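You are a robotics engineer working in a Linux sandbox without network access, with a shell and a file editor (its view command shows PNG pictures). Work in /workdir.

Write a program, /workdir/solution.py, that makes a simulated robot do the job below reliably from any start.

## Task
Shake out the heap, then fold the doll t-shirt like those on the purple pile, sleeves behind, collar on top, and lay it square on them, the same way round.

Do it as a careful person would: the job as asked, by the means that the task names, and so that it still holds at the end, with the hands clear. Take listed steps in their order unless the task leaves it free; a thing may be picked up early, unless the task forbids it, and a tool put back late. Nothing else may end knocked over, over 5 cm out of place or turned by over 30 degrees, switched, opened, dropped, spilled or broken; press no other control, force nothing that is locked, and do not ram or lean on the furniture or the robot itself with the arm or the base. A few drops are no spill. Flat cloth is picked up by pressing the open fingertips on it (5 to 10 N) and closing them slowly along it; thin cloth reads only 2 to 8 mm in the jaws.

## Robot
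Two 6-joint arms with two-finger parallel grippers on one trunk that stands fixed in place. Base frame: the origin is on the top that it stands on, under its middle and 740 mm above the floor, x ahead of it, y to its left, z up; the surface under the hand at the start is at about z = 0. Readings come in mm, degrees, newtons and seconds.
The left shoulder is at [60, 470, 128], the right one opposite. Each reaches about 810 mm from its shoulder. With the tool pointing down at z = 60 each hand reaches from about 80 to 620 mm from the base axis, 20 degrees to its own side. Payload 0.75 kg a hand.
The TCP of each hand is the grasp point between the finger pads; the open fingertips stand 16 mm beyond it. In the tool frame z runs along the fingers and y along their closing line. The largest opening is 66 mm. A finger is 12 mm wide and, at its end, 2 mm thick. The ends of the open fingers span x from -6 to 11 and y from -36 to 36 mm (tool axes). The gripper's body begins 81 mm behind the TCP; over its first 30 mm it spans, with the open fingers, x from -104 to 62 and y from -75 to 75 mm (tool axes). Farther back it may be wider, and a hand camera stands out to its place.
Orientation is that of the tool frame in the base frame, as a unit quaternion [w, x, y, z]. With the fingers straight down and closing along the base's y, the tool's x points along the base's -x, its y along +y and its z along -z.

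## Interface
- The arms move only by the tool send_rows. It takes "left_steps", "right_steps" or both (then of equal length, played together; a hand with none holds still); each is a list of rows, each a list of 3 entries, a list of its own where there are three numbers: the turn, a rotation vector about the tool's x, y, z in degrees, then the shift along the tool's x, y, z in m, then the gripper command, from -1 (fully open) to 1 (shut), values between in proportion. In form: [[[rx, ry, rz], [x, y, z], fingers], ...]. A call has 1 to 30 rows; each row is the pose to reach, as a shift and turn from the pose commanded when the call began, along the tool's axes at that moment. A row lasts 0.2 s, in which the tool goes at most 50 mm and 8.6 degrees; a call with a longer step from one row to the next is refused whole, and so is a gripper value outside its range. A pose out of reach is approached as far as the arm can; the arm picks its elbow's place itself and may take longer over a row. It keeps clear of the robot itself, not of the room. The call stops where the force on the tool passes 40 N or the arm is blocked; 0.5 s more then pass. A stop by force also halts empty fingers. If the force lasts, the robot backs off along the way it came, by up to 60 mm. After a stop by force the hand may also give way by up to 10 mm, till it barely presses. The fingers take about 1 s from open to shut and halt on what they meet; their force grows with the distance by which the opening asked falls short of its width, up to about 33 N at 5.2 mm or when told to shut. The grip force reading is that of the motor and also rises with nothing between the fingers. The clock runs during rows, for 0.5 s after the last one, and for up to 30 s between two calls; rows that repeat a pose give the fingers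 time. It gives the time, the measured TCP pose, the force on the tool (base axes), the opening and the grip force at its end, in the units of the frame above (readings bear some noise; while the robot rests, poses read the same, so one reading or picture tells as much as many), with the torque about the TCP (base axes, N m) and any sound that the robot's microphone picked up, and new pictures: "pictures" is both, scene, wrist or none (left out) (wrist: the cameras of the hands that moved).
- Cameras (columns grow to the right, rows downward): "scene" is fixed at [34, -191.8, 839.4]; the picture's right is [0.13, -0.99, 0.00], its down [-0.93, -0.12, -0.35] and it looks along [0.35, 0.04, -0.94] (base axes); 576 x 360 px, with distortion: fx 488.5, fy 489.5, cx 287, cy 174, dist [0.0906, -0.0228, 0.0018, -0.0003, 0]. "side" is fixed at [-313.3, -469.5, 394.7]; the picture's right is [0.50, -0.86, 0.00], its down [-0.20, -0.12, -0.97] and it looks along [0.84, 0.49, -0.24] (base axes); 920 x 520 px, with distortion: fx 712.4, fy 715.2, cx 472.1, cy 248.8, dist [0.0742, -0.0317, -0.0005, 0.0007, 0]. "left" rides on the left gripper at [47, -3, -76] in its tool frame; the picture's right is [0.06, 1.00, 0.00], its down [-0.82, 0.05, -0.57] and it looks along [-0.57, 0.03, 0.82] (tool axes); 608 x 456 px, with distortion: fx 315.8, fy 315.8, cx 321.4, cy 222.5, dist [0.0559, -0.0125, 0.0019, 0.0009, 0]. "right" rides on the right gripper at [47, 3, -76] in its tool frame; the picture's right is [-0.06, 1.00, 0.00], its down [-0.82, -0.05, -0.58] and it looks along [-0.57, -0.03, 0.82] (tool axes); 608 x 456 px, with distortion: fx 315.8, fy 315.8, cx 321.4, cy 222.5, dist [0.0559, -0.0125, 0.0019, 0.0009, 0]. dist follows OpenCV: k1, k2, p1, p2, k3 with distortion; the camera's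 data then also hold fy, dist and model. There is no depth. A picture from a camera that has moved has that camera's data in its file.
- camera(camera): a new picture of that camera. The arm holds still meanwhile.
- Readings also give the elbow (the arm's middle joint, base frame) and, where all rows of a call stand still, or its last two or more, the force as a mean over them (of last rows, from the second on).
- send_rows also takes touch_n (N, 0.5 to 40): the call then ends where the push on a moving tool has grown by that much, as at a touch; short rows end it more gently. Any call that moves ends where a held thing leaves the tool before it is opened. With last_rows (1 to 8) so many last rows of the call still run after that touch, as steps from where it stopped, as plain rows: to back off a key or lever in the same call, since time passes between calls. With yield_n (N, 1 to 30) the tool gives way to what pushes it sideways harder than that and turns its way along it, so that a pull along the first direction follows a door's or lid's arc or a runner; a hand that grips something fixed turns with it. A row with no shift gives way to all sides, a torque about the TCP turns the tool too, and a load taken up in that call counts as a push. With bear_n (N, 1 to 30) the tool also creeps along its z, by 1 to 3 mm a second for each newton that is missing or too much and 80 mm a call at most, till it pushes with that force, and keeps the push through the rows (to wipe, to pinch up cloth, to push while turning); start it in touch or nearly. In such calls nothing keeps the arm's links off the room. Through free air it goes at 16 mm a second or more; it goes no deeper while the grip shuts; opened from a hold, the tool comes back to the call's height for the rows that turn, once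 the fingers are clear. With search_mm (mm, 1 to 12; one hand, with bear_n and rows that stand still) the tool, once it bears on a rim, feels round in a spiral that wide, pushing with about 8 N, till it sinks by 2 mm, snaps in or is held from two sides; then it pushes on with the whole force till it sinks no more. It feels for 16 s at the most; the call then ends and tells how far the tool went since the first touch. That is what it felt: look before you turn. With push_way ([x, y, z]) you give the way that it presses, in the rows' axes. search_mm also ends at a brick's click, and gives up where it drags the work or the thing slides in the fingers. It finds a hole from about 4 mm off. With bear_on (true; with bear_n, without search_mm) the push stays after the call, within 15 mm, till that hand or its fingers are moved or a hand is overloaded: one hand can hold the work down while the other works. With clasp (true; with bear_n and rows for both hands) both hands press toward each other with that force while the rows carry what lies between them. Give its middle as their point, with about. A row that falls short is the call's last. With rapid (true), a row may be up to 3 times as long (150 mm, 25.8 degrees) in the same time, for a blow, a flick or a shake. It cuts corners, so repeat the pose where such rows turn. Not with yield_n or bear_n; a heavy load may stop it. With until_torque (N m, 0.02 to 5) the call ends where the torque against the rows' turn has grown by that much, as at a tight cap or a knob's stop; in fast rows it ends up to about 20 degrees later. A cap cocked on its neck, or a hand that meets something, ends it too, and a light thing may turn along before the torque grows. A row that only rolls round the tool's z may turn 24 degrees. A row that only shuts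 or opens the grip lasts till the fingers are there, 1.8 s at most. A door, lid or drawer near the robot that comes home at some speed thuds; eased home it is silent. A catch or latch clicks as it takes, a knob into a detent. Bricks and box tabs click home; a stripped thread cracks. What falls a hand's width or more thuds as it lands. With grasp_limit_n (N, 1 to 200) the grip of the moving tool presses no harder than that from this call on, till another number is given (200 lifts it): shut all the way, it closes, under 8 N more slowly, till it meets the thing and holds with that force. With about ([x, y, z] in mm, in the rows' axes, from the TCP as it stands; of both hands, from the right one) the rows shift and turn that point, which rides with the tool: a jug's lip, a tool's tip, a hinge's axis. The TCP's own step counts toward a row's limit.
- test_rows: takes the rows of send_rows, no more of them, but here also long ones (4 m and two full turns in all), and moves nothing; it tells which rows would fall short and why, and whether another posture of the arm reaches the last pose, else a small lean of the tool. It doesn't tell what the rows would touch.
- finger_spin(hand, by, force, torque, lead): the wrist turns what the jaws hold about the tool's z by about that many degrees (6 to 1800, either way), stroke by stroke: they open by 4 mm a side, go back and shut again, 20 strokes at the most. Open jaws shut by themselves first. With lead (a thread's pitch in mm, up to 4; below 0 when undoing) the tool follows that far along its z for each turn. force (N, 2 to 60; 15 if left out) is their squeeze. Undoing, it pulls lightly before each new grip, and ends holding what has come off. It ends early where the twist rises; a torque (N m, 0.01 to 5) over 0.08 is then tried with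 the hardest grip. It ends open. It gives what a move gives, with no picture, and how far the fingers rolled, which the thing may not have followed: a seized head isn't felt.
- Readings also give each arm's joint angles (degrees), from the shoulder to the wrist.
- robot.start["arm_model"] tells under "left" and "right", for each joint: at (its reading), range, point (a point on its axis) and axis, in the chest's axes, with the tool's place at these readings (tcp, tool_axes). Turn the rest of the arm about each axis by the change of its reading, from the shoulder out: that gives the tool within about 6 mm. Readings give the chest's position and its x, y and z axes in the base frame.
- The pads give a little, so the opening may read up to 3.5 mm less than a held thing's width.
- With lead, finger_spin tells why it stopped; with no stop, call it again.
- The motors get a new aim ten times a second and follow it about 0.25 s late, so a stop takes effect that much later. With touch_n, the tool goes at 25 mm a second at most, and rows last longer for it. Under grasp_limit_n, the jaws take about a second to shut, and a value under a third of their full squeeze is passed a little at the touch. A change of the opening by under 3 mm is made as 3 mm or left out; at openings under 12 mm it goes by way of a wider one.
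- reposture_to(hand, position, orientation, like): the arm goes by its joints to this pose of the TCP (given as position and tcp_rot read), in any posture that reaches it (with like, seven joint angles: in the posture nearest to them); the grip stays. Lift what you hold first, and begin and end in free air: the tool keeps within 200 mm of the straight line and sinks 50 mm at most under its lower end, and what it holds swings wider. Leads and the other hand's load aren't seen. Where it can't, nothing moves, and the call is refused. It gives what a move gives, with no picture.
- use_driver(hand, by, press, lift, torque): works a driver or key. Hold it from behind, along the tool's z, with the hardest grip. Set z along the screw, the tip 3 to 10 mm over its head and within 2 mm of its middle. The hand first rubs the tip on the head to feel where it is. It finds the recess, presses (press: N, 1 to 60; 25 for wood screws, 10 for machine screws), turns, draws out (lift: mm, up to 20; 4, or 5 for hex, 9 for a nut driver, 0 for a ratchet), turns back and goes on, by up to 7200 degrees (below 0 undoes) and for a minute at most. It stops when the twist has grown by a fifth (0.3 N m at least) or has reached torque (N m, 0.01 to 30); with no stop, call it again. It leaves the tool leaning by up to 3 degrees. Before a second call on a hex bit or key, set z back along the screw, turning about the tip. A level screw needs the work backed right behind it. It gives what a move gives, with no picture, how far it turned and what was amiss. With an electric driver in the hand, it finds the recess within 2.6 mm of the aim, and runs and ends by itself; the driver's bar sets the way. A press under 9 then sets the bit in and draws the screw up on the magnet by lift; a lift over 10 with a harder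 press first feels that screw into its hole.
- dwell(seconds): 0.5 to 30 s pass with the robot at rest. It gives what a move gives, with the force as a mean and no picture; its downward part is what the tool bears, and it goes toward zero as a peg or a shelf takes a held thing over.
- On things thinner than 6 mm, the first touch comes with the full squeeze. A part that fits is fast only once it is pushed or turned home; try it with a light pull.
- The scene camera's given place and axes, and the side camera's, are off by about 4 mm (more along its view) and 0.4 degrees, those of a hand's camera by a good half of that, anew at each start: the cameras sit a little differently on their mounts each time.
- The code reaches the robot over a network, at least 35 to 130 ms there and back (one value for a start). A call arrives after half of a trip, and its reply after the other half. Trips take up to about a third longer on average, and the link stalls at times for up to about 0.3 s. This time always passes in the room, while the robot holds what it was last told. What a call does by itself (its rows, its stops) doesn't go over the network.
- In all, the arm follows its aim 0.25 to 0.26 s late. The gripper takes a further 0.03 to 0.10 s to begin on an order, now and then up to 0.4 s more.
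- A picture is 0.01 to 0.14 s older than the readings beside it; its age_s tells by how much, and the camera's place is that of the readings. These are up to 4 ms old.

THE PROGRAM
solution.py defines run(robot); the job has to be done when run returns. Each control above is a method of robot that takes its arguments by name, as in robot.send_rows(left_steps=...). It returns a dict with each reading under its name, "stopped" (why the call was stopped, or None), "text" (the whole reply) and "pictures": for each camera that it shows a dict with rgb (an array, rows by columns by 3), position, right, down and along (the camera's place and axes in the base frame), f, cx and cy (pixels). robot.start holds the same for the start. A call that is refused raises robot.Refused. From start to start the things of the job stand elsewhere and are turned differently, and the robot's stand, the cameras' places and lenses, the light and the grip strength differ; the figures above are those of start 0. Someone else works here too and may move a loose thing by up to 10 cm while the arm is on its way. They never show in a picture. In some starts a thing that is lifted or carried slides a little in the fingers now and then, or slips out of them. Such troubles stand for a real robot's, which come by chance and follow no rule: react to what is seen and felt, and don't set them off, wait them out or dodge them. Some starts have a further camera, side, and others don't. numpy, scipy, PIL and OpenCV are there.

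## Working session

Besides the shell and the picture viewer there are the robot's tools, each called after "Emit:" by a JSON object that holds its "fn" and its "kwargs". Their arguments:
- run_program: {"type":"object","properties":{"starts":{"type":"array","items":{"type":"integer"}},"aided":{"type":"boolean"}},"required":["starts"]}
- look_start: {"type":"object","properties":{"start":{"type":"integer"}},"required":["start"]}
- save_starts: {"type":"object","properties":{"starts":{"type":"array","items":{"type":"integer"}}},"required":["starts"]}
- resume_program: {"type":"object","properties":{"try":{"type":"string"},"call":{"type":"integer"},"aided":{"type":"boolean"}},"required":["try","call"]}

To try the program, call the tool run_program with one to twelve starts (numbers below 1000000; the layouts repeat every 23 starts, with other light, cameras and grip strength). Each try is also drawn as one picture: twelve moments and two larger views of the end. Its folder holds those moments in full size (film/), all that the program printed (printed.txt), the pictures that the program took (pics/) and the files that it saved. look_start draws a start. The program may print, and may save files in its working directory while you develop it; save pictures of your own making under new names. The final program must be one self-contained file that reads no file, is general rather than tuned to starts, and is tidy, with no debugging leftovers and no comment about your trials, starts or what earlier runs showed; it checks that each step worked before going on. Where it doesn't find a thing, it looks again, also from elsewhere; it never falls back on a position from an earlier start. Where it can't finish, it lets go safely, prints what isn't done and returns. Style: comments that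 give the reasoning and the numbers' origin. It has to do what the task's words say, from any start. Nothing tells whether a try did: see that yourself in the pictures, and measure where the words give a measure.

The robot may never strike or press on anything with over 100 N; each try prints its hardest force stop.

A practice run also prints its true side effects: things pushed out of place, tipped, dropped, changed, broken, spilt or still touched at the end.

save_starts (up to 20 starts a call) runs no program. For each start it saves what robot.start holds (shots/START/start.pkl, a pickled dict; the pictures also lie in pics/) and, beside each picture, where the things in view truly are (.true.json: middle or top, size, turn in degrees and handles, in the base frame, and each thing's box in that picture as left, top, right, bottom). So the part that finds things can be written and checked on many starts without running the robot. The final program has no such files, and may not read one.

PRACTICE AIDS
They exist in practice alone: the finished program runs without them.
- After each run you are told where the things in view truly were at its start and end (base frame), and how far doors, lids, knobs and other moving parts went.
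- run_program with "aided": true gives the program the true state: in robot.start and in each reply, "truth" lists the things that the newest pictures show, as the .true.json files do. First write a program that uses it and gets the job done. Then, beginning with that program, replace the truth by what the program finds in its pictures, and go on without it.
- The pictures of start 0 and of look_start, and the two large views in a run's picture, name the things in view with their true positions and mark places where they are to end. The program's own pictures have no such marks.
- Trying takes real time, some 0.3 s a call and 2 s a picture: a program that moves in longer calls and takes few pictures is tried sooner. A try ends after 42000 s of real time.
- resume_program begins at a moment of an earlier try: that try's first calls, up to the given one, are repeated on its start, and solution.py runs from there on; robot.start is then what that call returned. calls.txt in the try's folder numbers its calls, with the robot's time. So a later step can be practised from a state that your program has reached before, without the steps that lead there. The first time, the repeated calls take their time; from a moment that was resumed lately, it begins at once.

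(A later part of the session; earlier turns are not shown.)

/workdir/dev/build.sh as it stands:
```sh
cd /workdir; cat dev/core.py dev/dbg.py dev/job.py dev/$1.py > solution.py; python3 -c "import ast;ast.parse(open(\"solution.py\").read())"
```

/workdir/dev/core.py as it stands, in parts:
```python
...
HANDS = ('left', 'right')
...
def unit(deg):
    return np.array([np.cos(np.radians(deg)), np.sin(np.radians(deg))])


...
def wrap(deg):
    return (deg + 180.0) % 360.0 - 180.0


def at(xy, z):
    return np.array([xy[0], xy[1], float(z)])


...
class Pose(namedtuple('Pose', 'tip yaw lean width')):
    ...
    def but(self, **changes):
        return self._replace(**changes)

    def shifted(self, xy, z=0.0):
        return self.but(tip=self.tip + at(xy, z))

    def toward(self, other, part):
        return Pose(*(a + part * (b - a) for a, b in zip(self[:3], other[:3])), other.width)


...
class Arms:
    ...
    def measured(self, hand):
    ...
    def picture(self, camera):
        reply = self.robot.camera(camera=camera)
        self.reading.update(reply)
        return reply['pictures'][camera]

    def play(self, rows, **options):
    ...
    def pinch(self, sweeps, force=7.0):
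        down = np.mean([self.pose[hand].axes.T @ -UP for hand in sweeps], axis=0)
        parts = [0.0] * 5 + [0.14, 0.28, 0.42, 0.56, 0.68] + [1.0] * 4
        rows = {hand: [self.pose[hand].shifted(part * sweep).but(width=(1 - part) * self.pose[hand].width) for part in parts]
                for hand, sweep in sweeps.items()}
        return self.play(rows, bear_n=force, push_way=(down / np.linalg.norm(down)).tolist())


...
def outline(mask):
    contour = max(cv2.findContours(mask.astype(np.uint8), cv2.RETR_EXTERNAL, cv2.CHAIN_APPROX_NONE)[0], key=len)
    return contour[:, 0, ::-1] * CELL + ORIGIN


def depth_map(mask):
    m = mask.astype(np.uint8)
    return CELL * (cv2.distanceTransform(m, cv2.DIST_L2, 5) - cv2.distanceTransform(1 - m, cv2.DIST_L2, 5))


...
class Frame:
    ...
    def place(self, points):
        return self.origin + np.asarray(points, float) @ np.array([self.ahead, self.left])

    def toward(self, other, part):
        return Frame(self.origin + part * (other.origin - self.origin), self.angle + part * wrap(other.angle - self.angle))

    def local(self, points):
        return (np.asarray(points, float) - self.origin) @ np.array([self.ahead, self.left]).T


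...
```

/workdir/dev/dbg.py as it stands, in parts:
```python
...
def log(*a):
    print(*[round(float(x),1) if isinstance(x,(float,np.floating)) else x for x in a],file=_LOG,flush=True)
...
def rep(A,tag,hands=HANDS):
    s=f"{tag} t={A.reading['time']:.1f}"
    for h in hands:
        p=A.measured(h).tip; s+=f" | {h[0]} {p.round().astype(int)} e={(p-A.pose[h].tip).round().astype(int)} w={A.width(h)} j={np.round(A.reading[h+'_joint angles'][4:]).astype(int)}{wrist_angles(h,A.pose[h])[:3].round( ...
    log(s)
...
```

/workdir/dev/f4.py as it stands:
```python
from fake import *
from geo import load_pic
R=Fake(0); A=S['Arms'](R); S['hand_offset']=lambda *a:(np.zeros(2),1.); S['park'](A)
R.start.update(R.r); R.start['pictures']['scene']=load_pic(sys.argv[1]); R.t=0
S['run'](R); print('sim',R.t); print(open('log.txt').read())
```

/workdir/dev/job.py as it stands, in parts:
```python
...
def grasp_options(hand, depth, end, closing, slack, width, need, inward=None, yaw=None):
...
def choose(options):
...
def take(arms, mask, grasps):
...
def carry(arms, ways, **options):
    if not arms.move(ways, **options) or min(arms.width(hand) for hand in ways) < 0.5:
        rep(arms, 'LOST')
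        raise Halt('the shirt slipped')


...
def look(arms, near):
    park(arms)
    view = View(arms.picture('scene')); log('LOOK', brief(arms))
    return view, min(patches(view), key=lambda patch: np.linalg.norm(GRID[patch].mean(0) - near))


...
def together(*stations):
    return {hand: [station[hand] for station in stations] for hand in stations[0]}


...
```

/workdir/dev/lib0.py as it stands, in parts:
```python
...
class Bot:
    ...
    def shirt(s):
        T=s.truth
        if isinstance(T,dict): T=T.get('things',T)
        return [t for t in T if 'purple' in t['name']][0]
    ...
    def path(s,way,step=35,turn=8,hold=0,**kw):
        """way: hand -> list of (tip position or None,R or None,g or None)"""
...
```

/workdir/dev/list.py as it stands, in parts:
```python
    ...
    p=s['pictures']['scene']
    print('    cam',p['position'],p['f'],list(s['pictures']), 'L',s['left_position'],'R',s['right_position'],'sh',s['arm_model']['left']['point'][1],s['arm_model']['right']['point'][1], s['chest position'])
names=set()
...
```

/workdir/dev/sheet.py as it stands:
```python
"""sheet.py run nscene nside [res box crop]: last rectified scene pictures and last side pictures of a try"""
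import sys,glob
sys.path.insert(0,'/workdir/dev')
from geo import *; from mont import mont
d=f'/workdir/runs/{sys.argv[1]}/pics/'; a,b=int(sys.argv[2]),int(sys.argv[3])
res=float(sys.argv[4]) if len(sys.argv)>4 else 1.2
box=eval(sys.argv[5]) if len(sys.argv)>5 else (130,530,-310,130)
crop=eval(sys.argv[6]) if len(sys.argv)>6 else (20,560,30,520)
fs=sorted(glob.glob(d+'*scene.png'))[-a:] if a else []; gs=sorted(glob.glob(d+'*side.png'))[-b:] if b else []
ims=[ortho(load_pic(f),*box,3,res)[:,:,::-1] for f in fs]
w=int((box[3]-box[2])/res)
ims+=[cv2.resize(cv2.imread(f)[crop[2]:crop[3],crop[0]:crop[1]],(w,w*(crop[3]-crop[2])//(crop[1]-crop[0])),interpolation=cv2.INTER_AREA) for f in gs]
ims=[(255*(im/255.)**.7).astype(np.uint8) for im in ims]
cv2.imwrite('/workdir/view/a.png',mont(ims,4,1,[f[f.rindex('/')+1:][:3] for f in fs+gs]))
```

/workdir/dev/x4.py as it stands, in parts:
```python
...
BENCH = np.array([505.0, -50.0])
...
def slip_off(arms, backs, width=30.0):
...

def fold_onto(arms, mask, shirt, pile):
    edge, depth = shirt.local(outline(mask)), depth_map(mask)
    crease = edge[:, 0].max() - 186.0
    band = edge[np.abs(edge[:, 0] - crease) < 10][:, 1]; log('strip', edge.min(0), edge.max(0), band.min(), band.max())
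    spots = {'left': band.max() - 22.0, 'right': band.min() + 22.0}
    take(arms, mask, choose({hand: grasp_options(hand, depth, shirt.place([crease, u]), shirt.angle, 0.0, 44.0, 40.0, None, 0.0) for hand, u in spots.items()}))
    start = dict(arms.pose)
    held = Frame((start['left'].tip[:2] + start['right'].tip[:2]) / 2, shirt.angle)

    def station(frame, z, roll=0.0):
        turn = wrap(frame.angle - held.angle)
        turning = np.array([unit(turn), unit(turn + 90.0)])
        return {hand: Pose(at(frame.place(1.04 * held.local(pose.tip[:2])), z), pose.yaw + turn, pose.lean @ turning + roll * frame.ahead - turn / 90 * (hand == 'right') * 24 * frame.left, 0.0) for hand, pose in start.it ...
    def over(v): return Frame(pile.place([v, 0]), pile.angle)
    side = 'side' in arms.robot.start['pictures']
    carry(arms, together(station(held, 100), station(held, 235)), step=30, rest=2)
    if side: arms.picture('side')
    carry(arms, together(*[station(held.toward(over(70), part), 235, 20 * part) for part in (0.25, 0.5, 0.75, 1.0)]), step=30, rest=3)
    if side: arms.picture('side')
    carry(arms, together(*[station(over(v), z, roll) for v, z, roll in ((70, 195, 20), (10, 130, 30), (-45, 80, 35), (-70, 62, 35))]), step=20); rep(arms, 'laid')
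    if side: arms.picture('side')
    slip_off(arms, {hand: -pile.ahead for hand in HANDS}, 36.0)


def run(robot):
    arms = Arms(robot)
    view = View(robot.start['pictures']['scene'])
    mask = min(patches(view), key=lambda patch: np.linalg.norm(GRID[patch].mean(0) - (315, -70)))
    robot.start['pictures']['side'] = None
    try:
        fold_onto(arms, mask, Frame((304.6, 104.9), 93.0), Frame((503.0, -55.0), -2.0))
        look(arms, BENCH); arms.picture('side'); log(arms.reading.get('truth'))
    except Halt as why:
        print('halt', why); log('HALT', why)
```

View /workdir/view/a.png

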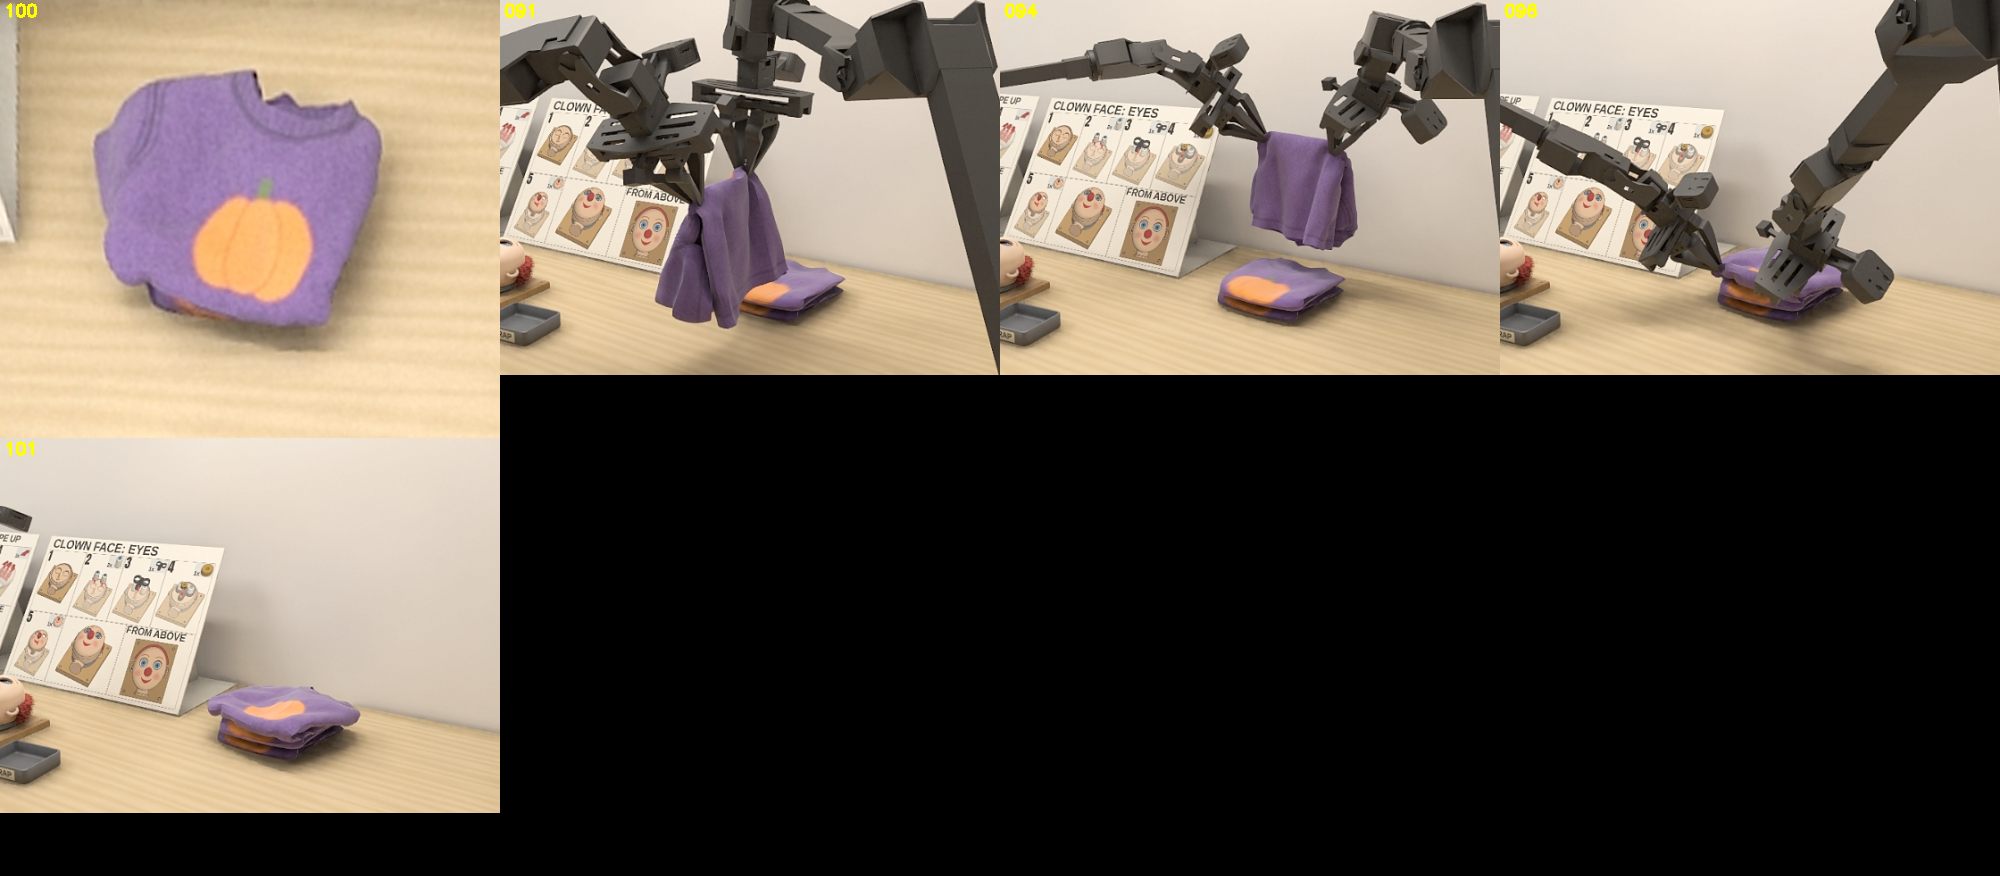

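```bash
cd /workdir
python3 - <<'E'
s=open('/workdir/dev/x4.py').read()
a=s.index('def fold_onto'); b=s.index('def run(robot):')
s=s[:a]+'''def trim(arms, **options):
    """Command the hands beyond their aims by what they fall short."""
    carry(arms, {hand: [pose.but(tip=pose.tip + at((pose.tip - arms.measured(hand).tip)[:2], 0.0))] for hand, pose in arms.pose.items()}, rest=1)


def fold_onto(arms, mask, shirt, pile):
    edge, depth = shirt.local(outline(mask)), depth_map(mask)
    crease = edge[:, 0].max() - 184.0
    band = edge[np.abs(edge[:, 0] - crease) < 10][:, 1]; log('strip', edge.min(0), edge.max(0), band.min(), band.max())
    spots = {'left': band.max() - INSET, 'right': band.min() + INSET}
    grasps = choose({hand: grasp_options(hand, depth, shirt.place([crease, u]), shirt.angle, 0.0, 50.0, 40.0, None, 0.0) for hand, u in spots.items()})
    offsets = take(arms, mask, {hand: grasp._replace(pose=grasp.pose.shifted(-0.2 * grasp.pose.lean)) for hand, grasp in grasps.items()})
    start = dict(arms.pose)
    tips = {hand: arms.measured(hand).tip[:2] for hand in HANDS}
    held = Frame((tips['left'] + tips['right']) / 2, shirt.angle)
    for h in HANDS: log(' at', h, shirt.local(tips[h] - offsets[h]))

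    def station(frame, z, roll=0.0):
        turn = wrap(frame.angle - held.angle)
        turning = np.array([unit(turn), unit(turn + 90.0)])
        return {hand: Pose(at(frame.place(1.03 * held.local(tips[hand])), z), pose.yaw + turn, pose.lean @ turning + roll * frame.ahead - turn / 90 * (hand == 'right') * 24 * frame.left, 0.0) for hand, pose in start.items()}
    def over(v): return Frame(pile.place([v, 0]), pile.angle)
    def along(v): return Frame(held.place([v, 0]), held.angle)
    side = 'side' in arms.robot.start['pictures']
    carry(arms, together(station(along(20), 30), station(along(100), 100)), step=25, rest=1)
    if side: arms.picture('side')
    carry(arms, together(station(along(150), 170), station(along(120), 235)), step=25, rest=2)
    if side: arms.picture('side')
    carry(arms, together(*[station(along(120).toward(over(70), part), 240, 20 * part) for part in (0.25, 0.5, 0.75, 1.0)]), step=25, rest=3)
    if side: arms.picture('side')
    carry(arms, together(*[station(over(v), z, roll) for v, z, roll in ((70, 200, 20), (10, 135, 30))]), step=20); rep(arms, 'half')
    if side: arms.picture('side')
    carry(arms, together(*[station(over(v), z, roll) for v, z, roll in ((-45, 85, 35), (-66, 68, 35))]), step=20); rep(arms, 'laid')
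    trim(arms); rep(arms, 'trim'); arms.picture('scene'); arms.picture('left'); arms.picture('right')
    slip_off(arms, {hand: -pile.ahead for hand in HANDS}, 36.0)


INSET = 14.0
'''+s[b:].replace("; log(arms.reading.get('truth'))","")
open('/workdir/dev/x4.py','w').write(s)
E
sh dev/build.sh x4; cd dev; python3 f4.py /workdir/runs/019_start0/pics/080_scene.png
```

```text
sim 28.0
strip [-341.3  -84.9] [-1.  94.2] -74.3 86.9
 grasp left [235.5 -84. ] 3.0 [30.   1.6] 4.7
 grasp right [375.5 -76.6] 3.0 [-5.  -0.3] 1.9
 offset left [0. 0.] 100.0
 offset right [0. 0.] 100.0
pinch t=7.6 | l [234 -77   3] e=[0 0 7] w=3 j=[  0 109  63][ 31  73 -96] | r [373 -75   3] e=[0 0 7] w=3 j=[  0 111  36][ 4 72 46]
 at left [-178.1   79.7]
 at right [-183.2  -59.3]
half t=19.4 | l [518  16 142] e=[0 0 7] w=3 j=[  0 109  63][-3 36 50] | r [ 508 -127  142] e=[0 0 7] w=3 j=[  0 111  36][ 12  27 119]
laid t=21.2 | l [442  19  75] e=[0 0 7] w=3 j=[  0 109  63][23 18 20] | r [ 432 -124   75] e=[0 0 7] w=3 j=[  0 111  36][-15  16 150]
trim t=22.2 | l [442  19  75] e=[0 0 7] w=3 j=[  0 109  63][23 18 20] | r [ 432 -124   75] e=[0 0 7] w=3 j=[  0 111  36][-15  16 150]
LOOK 
```

Emit:
{"fn": "resume_program", "kwargs": {"try": "019_start0", "call": 63, "aided": true}}

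```text
start 0: the program ran to its end; ended at 169 s after 22 calls; force stops 0; side effects: doll pile was pushed out of place; picture: runs/021_start0/film.png
truly, at the start (base frame, mm): purple doll t-shirt middle [400.0, -124.0, 21.0], its own corners (two of the hem, then the upper outer ends) [[365.0, -219.0, 2.0], [409.0, -189.0, 21.0], [513.0, -172.0, 3.0], [336.0, -48.0, 1.0]], the middle of its top edge [491.0, -126.0, 8.0], 26% lying open; scrap tray middle [235.0, 200.0, 11.0], turned -86.0 degrees; blue eye middle [314.0, 317.0, 64.0], turned -90.0 degrees; folded doll t-shirt middle [313.0, -485.0, 30.0], turned -68.0 degrees; folded doll t-shirt middle [319.0, -473.0, 10.0], turned -70.0 degrees
truly, at the end (base frame, mm): purple doll t-shirt middle [496.0, -63.0, 55.0], its own corners (two of the hem, then the upper outer ends) [[570.0, 23.0, 35.0], [515.0, -131.0, 52.0], [550.0, -69.0, 43.0], [560.0, 22.0, 54.0]], the middle of its top edge [589.0, -110.0, 43.0], 35% lying open; blue eye middle [314.0, 317.0, 64.0], turned -90.0 degrees; scrap tray middle [235.0, 200.0, 11.0], turned -86.0 degrees; leaflet middle [589.0, 335.0, 133.0], turned -90.0 degrees
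```

```bash
cd /workdir; cut -c1-200 runs/021_start0/log.txt | head -20; python3 dev/sheet.py 021_start0 2 5 0.9 "(330,680,-260,140)" "(200,760,40,460)"
```

```text
strip [-341.3  -84.8] [-1.  94.2] -74.3 86.9
 grasp left [235.5 -84. ] 3.0 [30.   1.6] 4.7
 grasp right [375.5 -76.6] 3.0 [-5.  -0.3] 1.9
 offset left [ 6. -0.] 100.0
 offset right [10. -0.] 97.3
pinch t=146.7 | l [251 -80   5] e=[10 -2  7] w=4.1 j=[-33  74  94][ 31  73 -95] | r [384 -80   7] e=[ 1 -5  7] w=7.1 j=[ 3 73 45][ 4 74 45]
 at left [-181.1   69.6]
 at right [-188.5  -59.7]
half t=158.9 | l [525  13 115] e=[  6   0 -20] w=2.0 j=[  3  38 -50][-3 36 50] | r [ 502 -126  123] e=[ -5  -2 -12] w=5.4 j=[ 10  27 120][ 11  27 120]
laid t=161.0 | l [450  18  53] e=[  6   3 -15] w=2.0 j=[-22  19 -22][23 18 20] | r [ 428 -125   60] e=[-3 -3 -8] w=5.4 j=[-21  16 155][-17  16 151]
trim t=162.1 | l [444  16  54] e=[  7   3 -14] w=2.0 j=[-24  19 -19][25 18 18] | r [ 428 -124   60] e=[-6 -7 -8] w=5.4 j=[-21  16 155][-16  16 151]
LOOK oc=[[570, 23, 35], [515, -131, 52], [550, -69, 43], [560, 22, 54]] neck=[589, -110, 43] open=0.35 top=83.0
```

View /workdir/view/a.png

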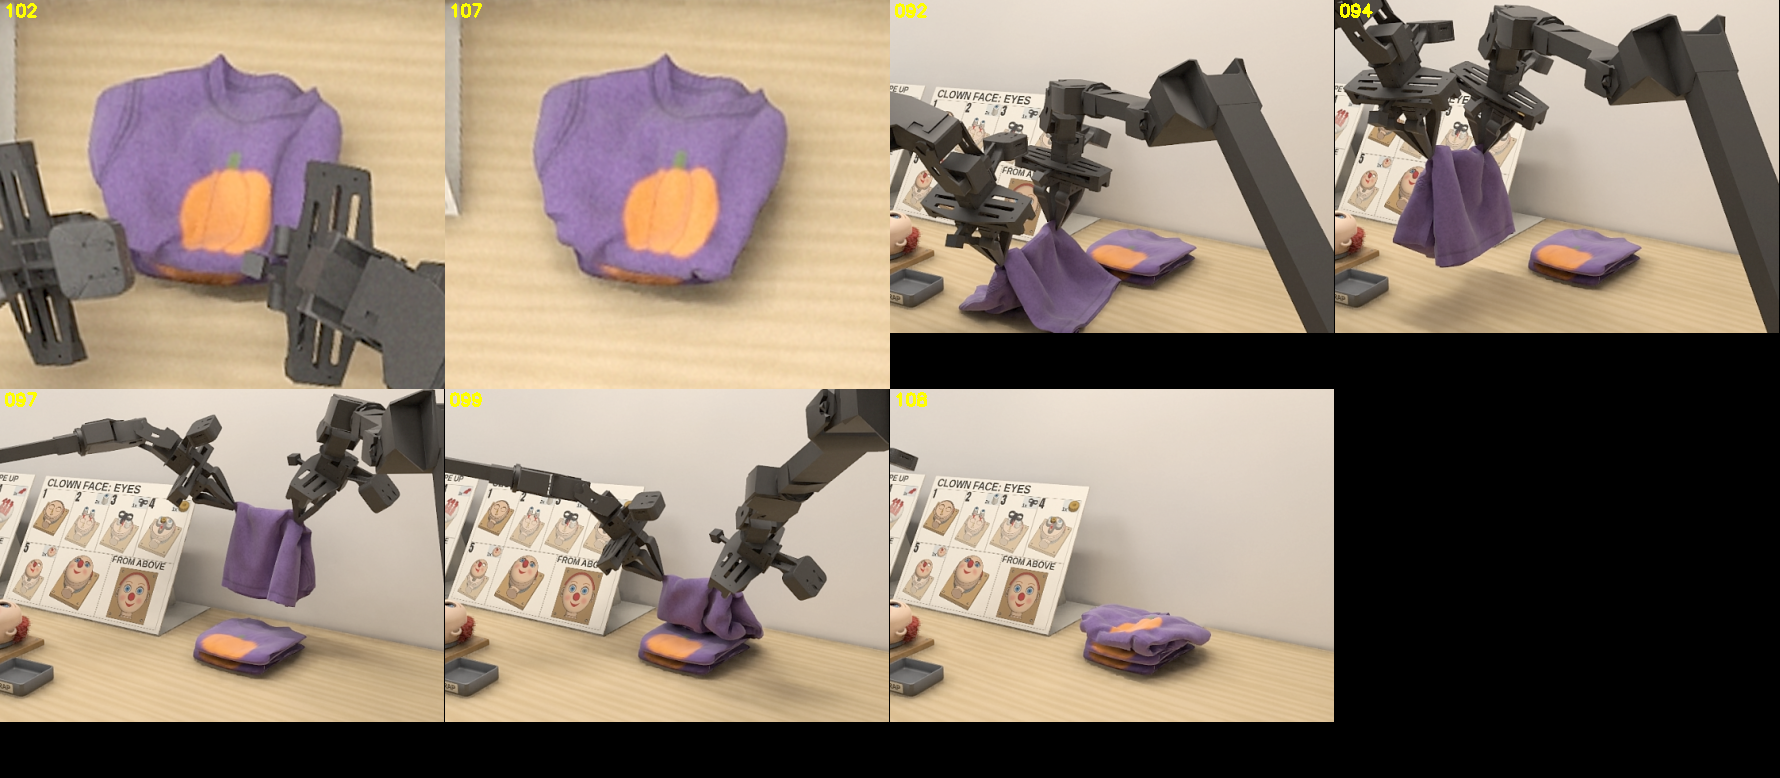

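```bash
cd /workdir
python3 - <<'E'
import pickle
s=pickle.load(open('/workdir/shots/0/start.pkl','rb'))
m=s['arm_model']['left']
print([j['range'] for j in (m['joints'] if 'joints' in m else m)] if not isinstance(m,dict) or 'joints' in m else m.keys())
s=open('/workdir/dev/x4.py').read()
a=s.index('def fold_onto'); b=s.index('def run(robot):')
s=s[:a]+'''def fold_onto(arms, mask, shirt, pile):
    edge, depth = shirt.local(outline(mask)), depth_map(mask)
    band = edge[np.abs(edge[:, 0] + 50) < 10][:, 1]; log('strip', edge.min(0), edge.max(0), band.min(), band.max())
    spots = {'left': band.max() - 15.0, 'right': band.min() + 15.0}
    grasps = choose({hand: grasp_options(hand, depth, shirt.place([-42.0, u]), shirt.angle, 0.0, 54.0, 40.0, None, 0.0) for hand, u in spots.items()})
    offsets = take(arms, mask, {hand: grasp._replace(pose=grasp.pose.shifted(-0.25 * grasp.pose.lean)) for hand, grasp in grasps.items()})
    start = dict(arms.pose)
    tips = {hand: arms.measured(hand).tip[:2] for hand in HANDS}
    held = Frame((tips['left'] + tips['right']) / 2, shirt.angle)
    for h in HANDS: log(' at', h, shirt.local(tips[h] - offsets[h]))

    def station(frame, z, roll=0.0):
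        turn = wrap(frame.angle - held.angle)
        turning = np.array([unit(turn), unit(turn + 90.0)])
        return {hand: Pose(at(frame.place(1.06 * held.local(tips[hand])), z), pose.yaw + turn, pose.lean @ turning + roll * frame.ahead - turn / 90 * (hand == 'right') * 24 * frame.left, 0.0) for hand, pose in start.items()}
    def over(v): return Frame(pile.place([v, 0]), pile.angle)
    def along(v): return Frame(held.place([v, 0]), held.angle)
    side = 'side' in arms.robot.start['pictures']
    carry(arms, together(station(along(-10), 40), station(along(-90), 180)), step=30, rest=1)
    if side: arms.picture('side')
    carry(arms, together(station(along(-130), 300), station(along(-130), 385)), step=30, rest=2)
    if side: arms.picture('side')
    carry(arms, together(*[station(along(-130).toward(over(60), part), 385, 20 * part) for part in (0.25, 0.5, 0.75, 1.0)]), step=25, rest=3)
    if side: arms.picture('side')
    carry(arms, together(*[station(over(v), z, roll) for v, z, roll in ((55, 355, 20), (-10, 290, 20), (-95, 205, 10))]), step=25); rep(arms, 'half')
    if side: arms.picture('side')
    carry(arms, together(*[station(over(v), z, roll) for v, z, roll in ((-30, 185, 20), (25, 130, 30), (52, 75, 35))]), step=20); rep(arms, 'laid')
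    if side: arms.picture('side')
    slip_off(arms, {hand: pile.ahead for hand in HANDS}, 36.0)


'''+s[b:]
open('/workdir/dev/x5.py','w').write(s)
E
sh dev/build.sh x5; cd dev; python3 f4.py /workdir/runs/019_start0/pics/080_scene.png
```

```text
dict_keys(['at', 'range', 'point', 'axis', 'slides', 'tcp', 'tool_axes'])
halt the hands have no room side by side
sim 0
strip [-341.3  -84.9] [-1.  94.2] -84.9 89.8
HALT the hands have no room side by side
```

```bash
cd /workdir; python3 - <<'E'
import pickle
s=pickle.load(open('/workdir/shots/0/start.pkl','rb'))
print(s['arm_model']['left']['range'], s['arm_model']['left']['at'])
E
sed -i 's/shirt.place(\[-42.0, u\]), shirt.angle, 0.0, 54.0, 40.0, None, 0.0)/shirt.place([-42.0, u]), shirt.angle, 40.0, 54.0, 40.0, None, 0.0)/' dev/x5.py; sh dev/build.sh x5; cd dev; python3 f4.py /workdir/runs/019_start0/pics/080_scene.png
```

```text
[[-175.0, 175.0], [-104.0, 70.0], [0.0, 0.0], [2.0, 178.0], [-175.0, 175.0], [-105.0, 126.0], [-175.0, 175.0]] [63.46, 36.67, 0.0, 35.63, 0.02, 108.64, 63.09]
halt the hands have no room side by side
sim 0
strip [-341.3  -84.9] [-1.  94.2] -84.9 89.8
HALT the hands have no room side by side
```

```bash
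cd /workdir/dev; cat > /tmp/q.py <<'E'
import sys; sys.path.insert(0,'/workdir/dev')
from fake import *
P,at,unit,strain,clear,room,wa=[S[k] for k in 'Pose at unit strain clearance room wrist_angles'.split()]
def opts(h,xy,yaws):
    return [P(at(xy,0),y,t*unit(y),50) for y in yaws for t in range(-20,51,5) if all(strain(h,P(at(xy,z),y,t*unit(y),50))==0 for z in (3,35)) and room(h,P(at(xy,0),y,t*unit(y),50))>15]
for ly in (0,-20,-40,-60,-90):
  row=[]
  for ry in (0,20,40,60,90):
    L=opts('left',(228,60),[ly]); R=opts('right',(378,66),[ry])
    b=[(clear(a,b),round(np.hypot(*a.lean)),round(np.hypot(*b.lean))) for a in L for b in R]
    row.append('%4.0f(%d,%d)'%max(b) if b else '-')
  print(ly,row)
E
python3 /tmp/q.py
```

```text
0 [' -25(40,30)', '  18(40,20)', '  46(40,15)', '  56(40,15)', '  87(40,40)']
-20 [' -26(40,30)', '  18(40,20)', '  47(40,15)', '  56(40,40)', '  88(40,40)']
-40 [' -28(10,30)', '  -6(30,20)', '  22(30,15)', '  37(30,40)', '  63(30,40)']
-60 [' -25(15,30)', '   1(5,20)', '  18(25,15)', '  32(25,15)', '  56(25,40)']
-90 [' -26(25,30)', '  -5(10,20)', '   6(10,15)', '  29(30,40)', '  70(30,40)']
```

```bash
cd /workdir; python3 - <<'E'
s=open('/workdir/dev/x5.py').read()
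a=s.index("    spots = {'left': band.max() - 15.0"); b=s.index("    offsets = take(arms, mask, {hand: grasp._replace")
s=s[:a]+'''    grasps = choose({'left': grasp_options('left', depth, shirt.place([-44.0, band.max() - 15.0]), shirt.angle, 0.0, 54.0, 44.0, None, 0.0),
                     'right': grasp_options('right', depth, shirt.place([-46.0, band.min() + 17.0]), shirt.angle + 70.0, 0.0, 50.0, 42.0, None, 70.0)})
'''+s[b:]
s=s.replace("pose.lean @ turning + roll * frame.ahead - turn / 90 * (hand == 'right') * 24 * frame.left, 0.0) for hand, pose in start.items()}\n    def over(v): return Frame(pile.place([v, 0]), pile.angle)\n    def along","pose.lean @ turning + roll * frame.ahead - turn / 90 * (hand == 'right') * 34 * frame.left, 0.0) for hand, pose in start.items()}\n    def over(v): return Frame(pile.place([v, 0]), pile.angle)\n    def along")
open('/workdir/dev/x5.py','w').write(s)
E
sh dev/build.sh x5; cd dev; python3 f4.py /workdir/runs/019_start0/pics/080_scene.png
```

```text
sim 29.0
strip [-341.3  -84.9] [-1.  94.2] -84.9 89.8
 grasp left [224.2  52.5] 3.0 [39.9  2.1] 11.5
 grasp right [369.7  56.9] 73.0 [ 4.4 14.3] 5.9
   ROOM left -8.8 [224.2  52.5  95. ] 3.0 [39.9  2.1]
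 offset left [0. 0.] 100.0
 offset right [0. 0.] 100.0
   ROOM left -9.2 [223.1  55.3  10. ] 3.0 [39.9  2.1]
   ROOM left -9.2 [223.1  55.3  10. ] 3.0 [39.9  2.1]
pinch t=7.8 | l [223  59   3] e=[0 0 7] w=3 j=[  0 109  63][  49   59 -120] | r [364  56   3] e=[0 0 7] w=3 j=[  0 111  36][  4  60 -16]
 at left [-41.3  83.9]
 at right [-52.4 -57.1]
   ROOM left 5.3 [221.3   9.5 110. ] 3.0 [39.9  2.1]
   ROOM left 17.6 [225.5 -70.4 356.7] 3.0 [ 48.1 -24.7]
   ROOM left -4.3 [243.7 -61.9 385. ] -2.9 [ 48.8 -28.1]
half t=20.4 | l [417  23 212] e=[0 0 7] w=3 j=[  0 109  63][-28  53  60] | r [ 400 -126  212] e=[0 0 7] w=3 j=[  0 111  36][ 6 40 62]
laid t=23.6 | l [564  18  82] e=[0 0 7] w=3 j=[  0 109  63][-30  19  77] | r [ 546 -131   82] e=[0 0 7] w=3 j=[  0 111  36][-19  18  74]
LOOK 
```

```bash
cd /workdir; sed -i 's/def along(v): return Frame(held.place(\[v, 0\]), held.angle)/def along(v): return Frame(held.place([v, 0.33 * v]), held.angle)/' dev/x5.py; sh dev/build.sh x5; cd dev; python3 f4.py /workdir/runs/019_start0/pics/080_scene.png | grep -c ROOM;  python3 f4.py /workdir/runs/019_start0/pics/080_scene.png | grep "ROOM\|NEAR\|STR"
```

```text
4
   ROOM left -8.8 [224.2  52.5  95. ] 3.0 [39.9  2.1]
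   ROOM left -9.2 [223.1  55.3  10. ] 3.0 [39.9  2.1]
   ROOM left -9.2 [223.1  55.3  10. ] 3.0 [39.9  2.1]
   ROOM left -5.6 [227.6  36.5  63.3] 3.0 [39.9  2.1]
```

Emit:
{"fn": "resume_program", "kwargs": {"try": "019_start0", "call": 63, "aided": true}}

```text
start 0: the program ran to its end; ended at 148 s after 6 calls; force stops 0; side effects: doll pile was pushed out of place; doll tee is still touched; picture: runs/022_start0/film.png
truly, at the start (base frame, mm): purple doll t-shirt middle [400.0, -124.0, 21.0], its own corners (two of the hem, then the upper outer ends) [[365.0, -219.0, 2.0], [409.0, -189.0, 21.0], [513.0, -172.0, 3.0], [336.0, -48.0, 1.0]], the middle of its top edge [491.0, -126.0, 8.0], 26% lying open; scrap tray middle [235.0, 200.0, 11.0], turned -86.0 degrees; blue eye middle [314.0, 317.0, 64.0], turned -90.0 degrees; folded doll t-shirt middle [313.0, -485.0, 30.0], turned -68.0 degrees; folded doll t-shirt middle [319.0, -473.0, 10.0], turned -70.0 degrees
truly, at the end (base frame, mm): purple doll t-shirt middle [365.0, -89.0, 66.0], its own corners (two of the hem, then the upper outer ends) [[247.0, -211.0, 2.0], [395.0, -223.0, 2.0], [409.0, -47.0, 88.0], [359.0, -10.0, 1.0]], the middle of its top edge [424.0, -17.0, 121.0], 41% lying open; folded doll t-shirt middle [510.0, -57.0, 30.0], turned -91.0 degrees; folded doll t-shirt middle [518.0, -56.0, 10.0], turned -94.0 degrees; scrap tray middle [235.0, 200.0, 11.0], turned -86.0 degrees; blue eye middle [314.0, 317.0, 64.0], turned -90.0 degrees; leaflet middle [589.0, 335.0, 133.0], turned -90.0 degrees
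halt the shirt slipped
```

```bash
cd /workdir; grep -v ROOM runs/022_start0/log.txt | cut -c1-200  | head -20; python3 dev/sheet.py 022_start0 1 6 0.9 "(330,680,-260,140)" "(150,750,0,500)"
```

```text
strip [-341.3  -84.8] [-1.  94.2] -84.8 89.8
 grasp left [224.2  52.5] 3.0 [39.9  2.1] 11.5
 grasp right [369.6  56.9] 73.0 [ 4.4 14.3] 5.9
 offset left [10. -4.] 99.0
 offset right [12. -2.] 94.6
   TEXT stopped in row 8 (left hand): the held thing left the tool; the commanded pose is now the measured one
pinch t=145.1 | l [236  51   7] e=[0 0 0] w=29.2 j=[-49  60 116][  49   60 -117] | r [374  55   7] e=[0 0 0] w=28.6 j=[  4  62 -17][  4  62 -17]
 at left [-45.6  81.4]
 at right [-51.3 -55. ]
LOST t=147.6 | l [264 -37 182] e=[-2  0  2] w=0.0 j=[-40  88  86][ 41  88 -86] | r [412 -35 165] e=[ -1  -1 -15] w=5.1 j=[  6  82 -25][  6  83 -24]
HALT the shirt slipped
```

View /workdir/view/a.png

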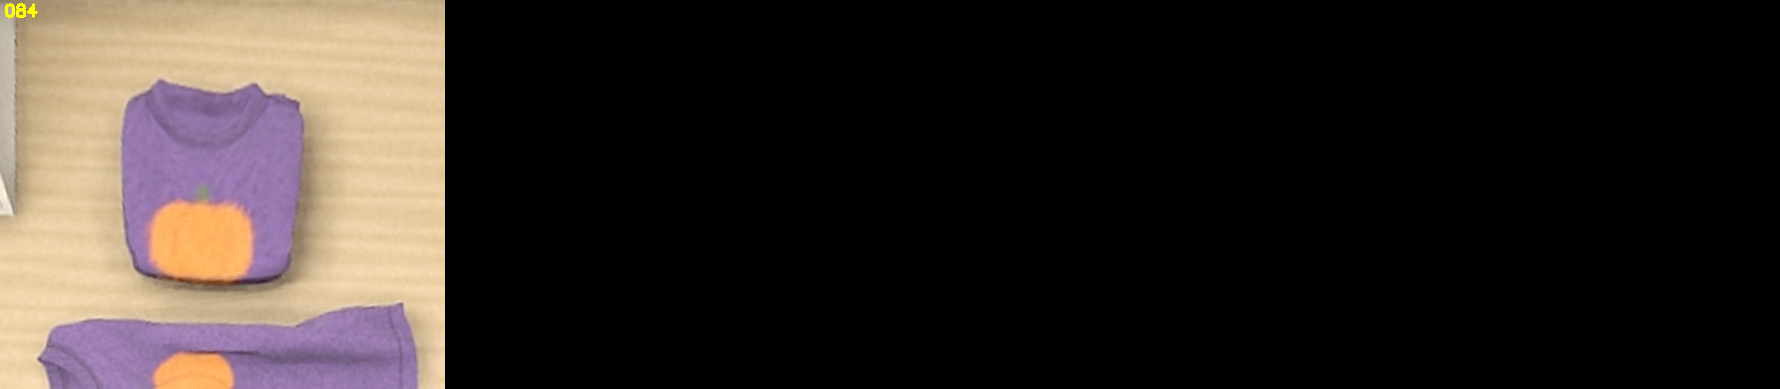

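```bash
cd /workdir; python3 - <<'E'
s=open('/workdir/dev/core.py').read()
s=s.replace("""        return self.play(rows, bear_n=force, push_way=(down / np.linalg.norm(down)).tolist())
""","""        options = dict(bear_n=force, push_way=(down / np.linalg.norm(down)).tolist())
        if not self.play(rows, **options):
            self.play({hand: [self.pose[hand].but(width=0.0)] * 5 for hand in sweeps}, **options)
""")
open('/workdir/dev/core.py','w').write(s)
E
sed -i 's/band.max() - 15.0/band.max() - 20.0/; s/-0.25 \* grasp.pose.lean/-0.1 * grasp.pose.lean/' dev/x5.py; sh dev/build.sh x5; cd dev; python3 f4.py /workdir/runs/019_start0/pics/080_scene.png | grep "ROOM\|NEAR\|STR\|grasp\|halt"
```

```text
 grasp left [233.2  55.1] 3.0 [39.9  2.1] 9.0
 grasp right [370.4  59.1] 73.0 [ 4.4 14.3] 5.9
```

Emit:
{"fn": "resume_program", "kwargs": {"try": "019_start0", "call": 63, "aided": true}}

```text
start 0: the program ran to its end; ended at 170 s after 19 calls; force stops 0; side effects: doll pile was pushed out of place; picture: runs/023_start0/film.png
truly, at the start (base frame, mm): purple doll t-shirt middle [400.0, -124.0, 21.0], its own corners (two of the hem, then the upper outer ends) [[365.0, -219.0, 2.0], [409.0, -189.0, 21.0], [513.0, -172.0, 3.0], [336.0, -48.0, 1.0]], the middle of its top edge [491.0, -126.0, 8.0], 26% lying open; scrap tray middle [235.0, 200.0, 11.0], turned -86.0 degrees; blue eye middle [314.0, 317.0, 64.0], turned -90.0 degrees; folded doll t-shirt middle [313.0, -485.0, 30.0], turned -68.0 degrees; folded doll t-shirt middle [319.0, -473.0, 10.0], turned -70.0 degrees
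truly, at the end (base frame, mm): purple doll t-shirt middle [486.0, -69.0, 49.0], its own corners (two of the hem, then the upper outer ends) [[532.0, 13.0, 42.0], [488.0, -168.0, 2.0], [511.0, -74.0, 45.0], [557.0, 3.0, 42.0]], the middle of its top edge [575.0, -71.0, 42.0], 37% lying open; blue eye middle [314.0, 317.0, 64.0], turned -90.0 degrees; scrap tray middle [235.0, 200.0, 11.0], turned -86.0 degrees; leaflet middle [589.0, 335.0, 133.0], turned -90.0 degrees
```

```bash
cd /workdir; grep -v ROOM runs/023_start0/log.txt | cut -c1-200  | head -20; python3 dev/sheet.py 023_start0 1 6 0.9 "(330,680,-260,140)" "(150,750,0,500)"
```

```text
strip [-341.3  -84.8] [-1.  94.2] -84.8 89.8
 grasp left [233.2  55.1] 3.0 [39.9  2.1] 9.0
 grasp right [370.3  59.1] 73.0 [ 4.4 14.3] 5.9
 offset left [10. -4.] 98.9
 offset right [12. -2.] 93.9
pinch t=146.7 | l [248  50   8] e=[ 6 -8  7] w=3.4 j=[-50  58 117][  49   58 -118] | r [373  58   6] e=[-4  3  7] w=6.5 j=[  4  61 -17][  4  62 -17]
 at left [-47.5  69. ]
 at right [-47.3 -53.7]
half t=160.1 | l [414  12 187] e=[  5  -3 -18] w=3.1 j=[ 27  52 -58][-27  52  58] | r [ 405 -121  196] e=[-2 -3 -9] w=5.1 j=[ 5 41 63][ 6 41 63]
laid t=163.5 | l [554   8  68] e=[-2 -1 -7] w=3.1 j=[ 26  20 -73][-27  19  74] | r [ 546 -127   72] e=[-7 -4 -3] w=5.1 j=[-22  17  78][-21  17  77]
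LOOK oc=[[532, 13, 42], [488, -168, 2], [511, -74, 45], [557, 3, 42]] neck=[575, -71, 42] open=0.37 top=81.0
```

View /workdir/view/a.png

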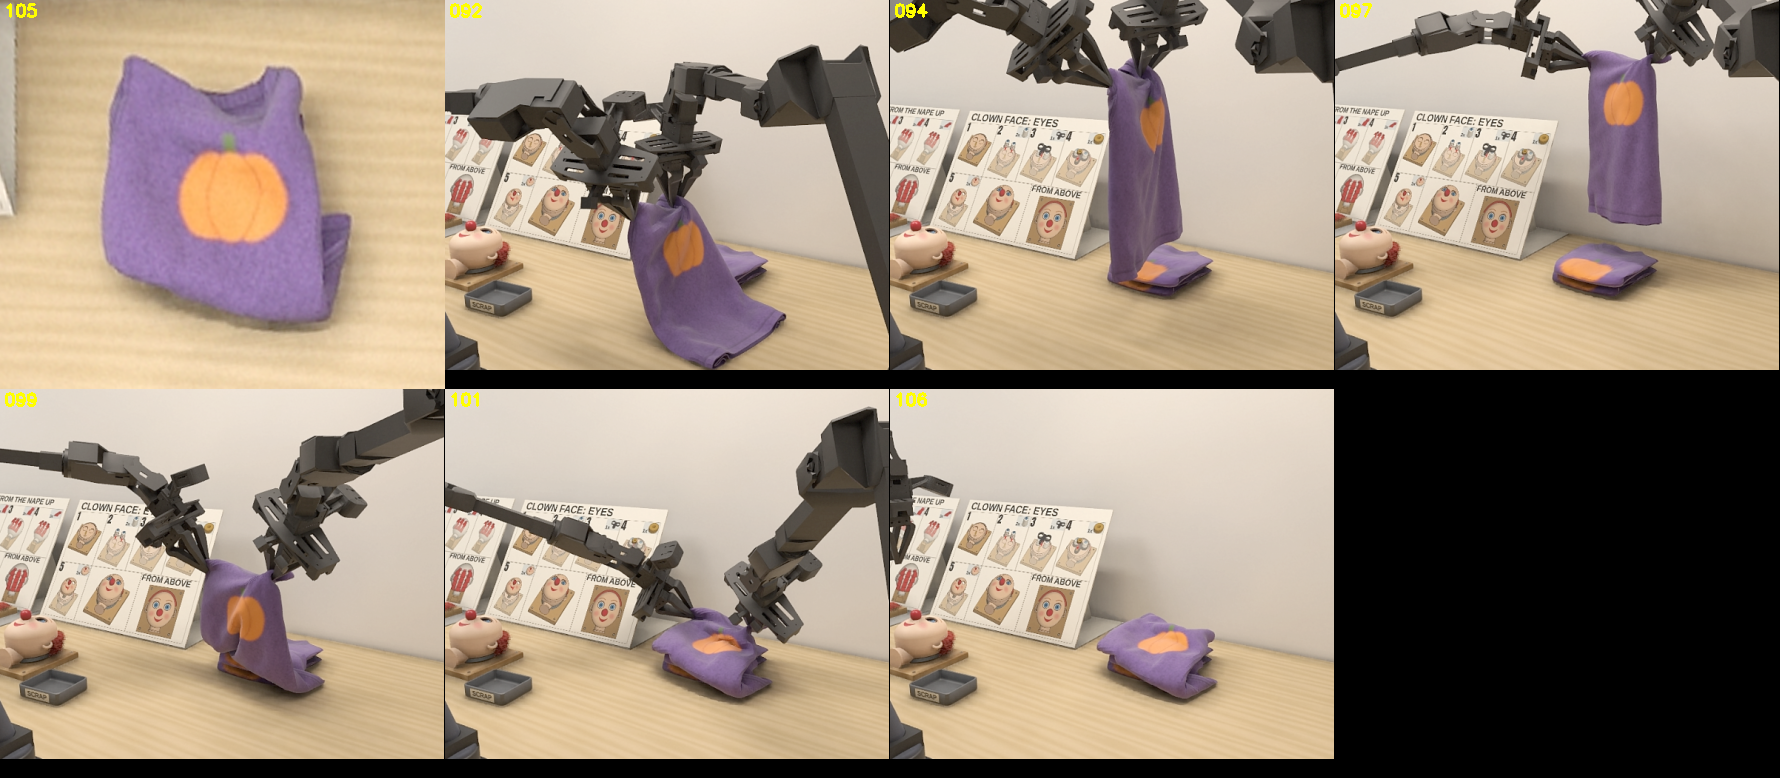

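```bash
cd /workdir
python3 - <<'E'
s=open('/workdir/dev/x4.py').read()
a=s.index('    def station(frame, z, roll=0.0):'); b=s.index('INSET = 14.0')
s=s[:a]+'''    def station(frame, z, roll=0.0):
        turn = wrap(frame.angle - held.angle)
        turning = np.array([unit(turn), unit(turn + 90.0)])
        return {hand: Pose(at(frame.place(1.08 * held.local(tips[hand])), z), pose.yaw + turn, pose.lean @ turning + roll * frame.ahead - turn / 90 * (hand == 'right') * 24 * frame.left, 0.0) for hand, pose in start.items()}
    def along(v): return Frame(held.place([v, 0]), held.angle)
    def both(): arms.picture('side'); arms.picture('scene')
    carry(arms, together(station(along(20), 35), station(along(90), 100), station(along(135), 135)), step=25, rest=1); rep(arms, 'top')
    arms.picture('side')
    carry(arms, together(station(along(100), 115), station(along(50), 70), station(along(0), 30), station(along(-30), 30)), step=20, rest=1); rep(arms, 'back')
    both()
    goal = Frame((250.0, -150.0), 20.0)
    carry(arms, together(*[station(along(-30).toward(goal, part), 30 + 40 * part) for part in (0.25, 0.5, 0.75, 1.0)]), step=20, rest=1); rep(arms, 'turned')
    carry(arms, together(station(Frame(goal.place([-60, 0]), 20.0), 22, 10)), step=20, rest=1); rep(arms, 'laid')
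    slip_off(arms, {hand: -goal.ahead for hand in HANDS}, 36.0)


'''+s[b:].replace('INSET = 14.0','INSET = 17.0').replace("look(arms, BENCH)","look(arms, BENCH)")
s=s.replace('-0.2 * grasp.pose.lean','-0.15 * grasp.pose.lean')
open('/workdir/dev/x6.py','w').write(s)
E
sh dev/build.sh x6; cd dev; python3 f4.py /workdir/runs/019_start0/pics/080_scene.png
```

```text
sim 24.2
strip [-341.3  -84.9] [-1.  94.2] -74.3 86.9
 grasp left [240.  -83.7] 3.0 [30.   1.6] 4.7
 grasp right [372.3 -76.8] 3.0 [-5.  -0.3] 1.9
 offset left [0. 0.] 100.0
 offset right [0. 0.] 100.0
pinch t=7.6 | l [239 -77   3] e=[0 0 7] w=3 j=[  0 109  63][ 31  73 -95] | r [370 -75   3] e=[0 0 7] w=3 j=[  0 111  36][ 4 72 46]
 at left [-178.1   75.2]
 at right [-183.2  -56.1]
top t=10.4 | l [227  58 142] e=[0 0 7] w=3 j=[  0 109  63][ 31  74 -94] | r [368  60 142] e=[0 0 7] w=3 j=[  0 111  36][ 5 76 55]
back t=13.8 | l [ 235 -107   37] e=[0 0 7] w=3 j=[  0 109  63][ 31  80 -91] | r [ 377 -105   37] e=[0 0 7] w=3 j=[  0 111  36][ 4 74 43]
turned t=17.0 | l [228 -82  77] e=[0 0 7] w=3 j=[  0 109  63][ 3 39 -6] | r [ 272 -218   77] e=[0 0 7] w=3 j=[  0 111  36][30 54 88]
   ROOM left -14.6 [ 172. -103.   22.] -70.0 [ 19.7 -24.8]
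laid t=18.8 | l [ 172 -103   29] e=[0 0 7] w=3 j=[  0 109  63][ 27  39 -33] | r [ 215 -238   29] e=[0 0 7] w=3 j=[  0 111  36][40 30 80]
   ROOM left 5.6 [ 149.7 -110.9   72.4] -70.0 [ 19.7 -24.8]
   ROOM left 5.6 [ 149.7 -110.9   80. ] -70.0 [ 19.7 -24.8]
LOOK 
```

```bash
cd /workdir; sed -i 's/Frame((250.0, -150.0), 20.0)/Frame((265.0, -180.0), 45.0)/; s/goal.place(\[-60, 0\]), 20.0/goal.place([-40, 0]), 45.0/' dev/x6.py; sh dev/build.sh x6; cd dev; python3 f4.py /workdir/runs/019_start0/pics/080_scene.png | grep "ROOM\|NEAR\|STR\|laid\|halt"
```

```text
   ROOM left -11.5 [ 188.6 -156.2   22. ] -45.0 [ 28.3 -14.1]
laid t=18.2 | l [ 189 -156   29] e=[0 0 7] w=3 j=[  0 109  63][ 30  67 -51] | r [ 285 -260   29] e=[0 0 7] w=3 j=[  0 111  36][28 46 55]
   ROOM left 7.0 [ 171.8 -172.8   72.4] -45.0 [ 29.5 -21. ]
   ROOM left 7.0 [ 171.8 -172.8   80. ] -45.0 [ 29.5 -21. ]
```

```bash
cd /workdir; sed -i 's/goal.place(\[-40, 0\]), 45.0), 22, 10)/goal.place([-10, 0]), 45.0), 22, 0)/' dev/x6.py; sh dev/build.sh x6; cd dev; python3 f4.py /workdir/runs/019_start0/pics/080_scene.png | grep "ROOM\|NEAR\|STR\|laid\|halt"
```

```text
laid t=18.0 | l [ 210 -135   29] e=[0 0 7] w=3 j=[  0 109  63][ 24  49 -49] | r [ 306 -239   29] e=[0 0 7] w=3 j=[  0 111  36][21 58 65]
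```

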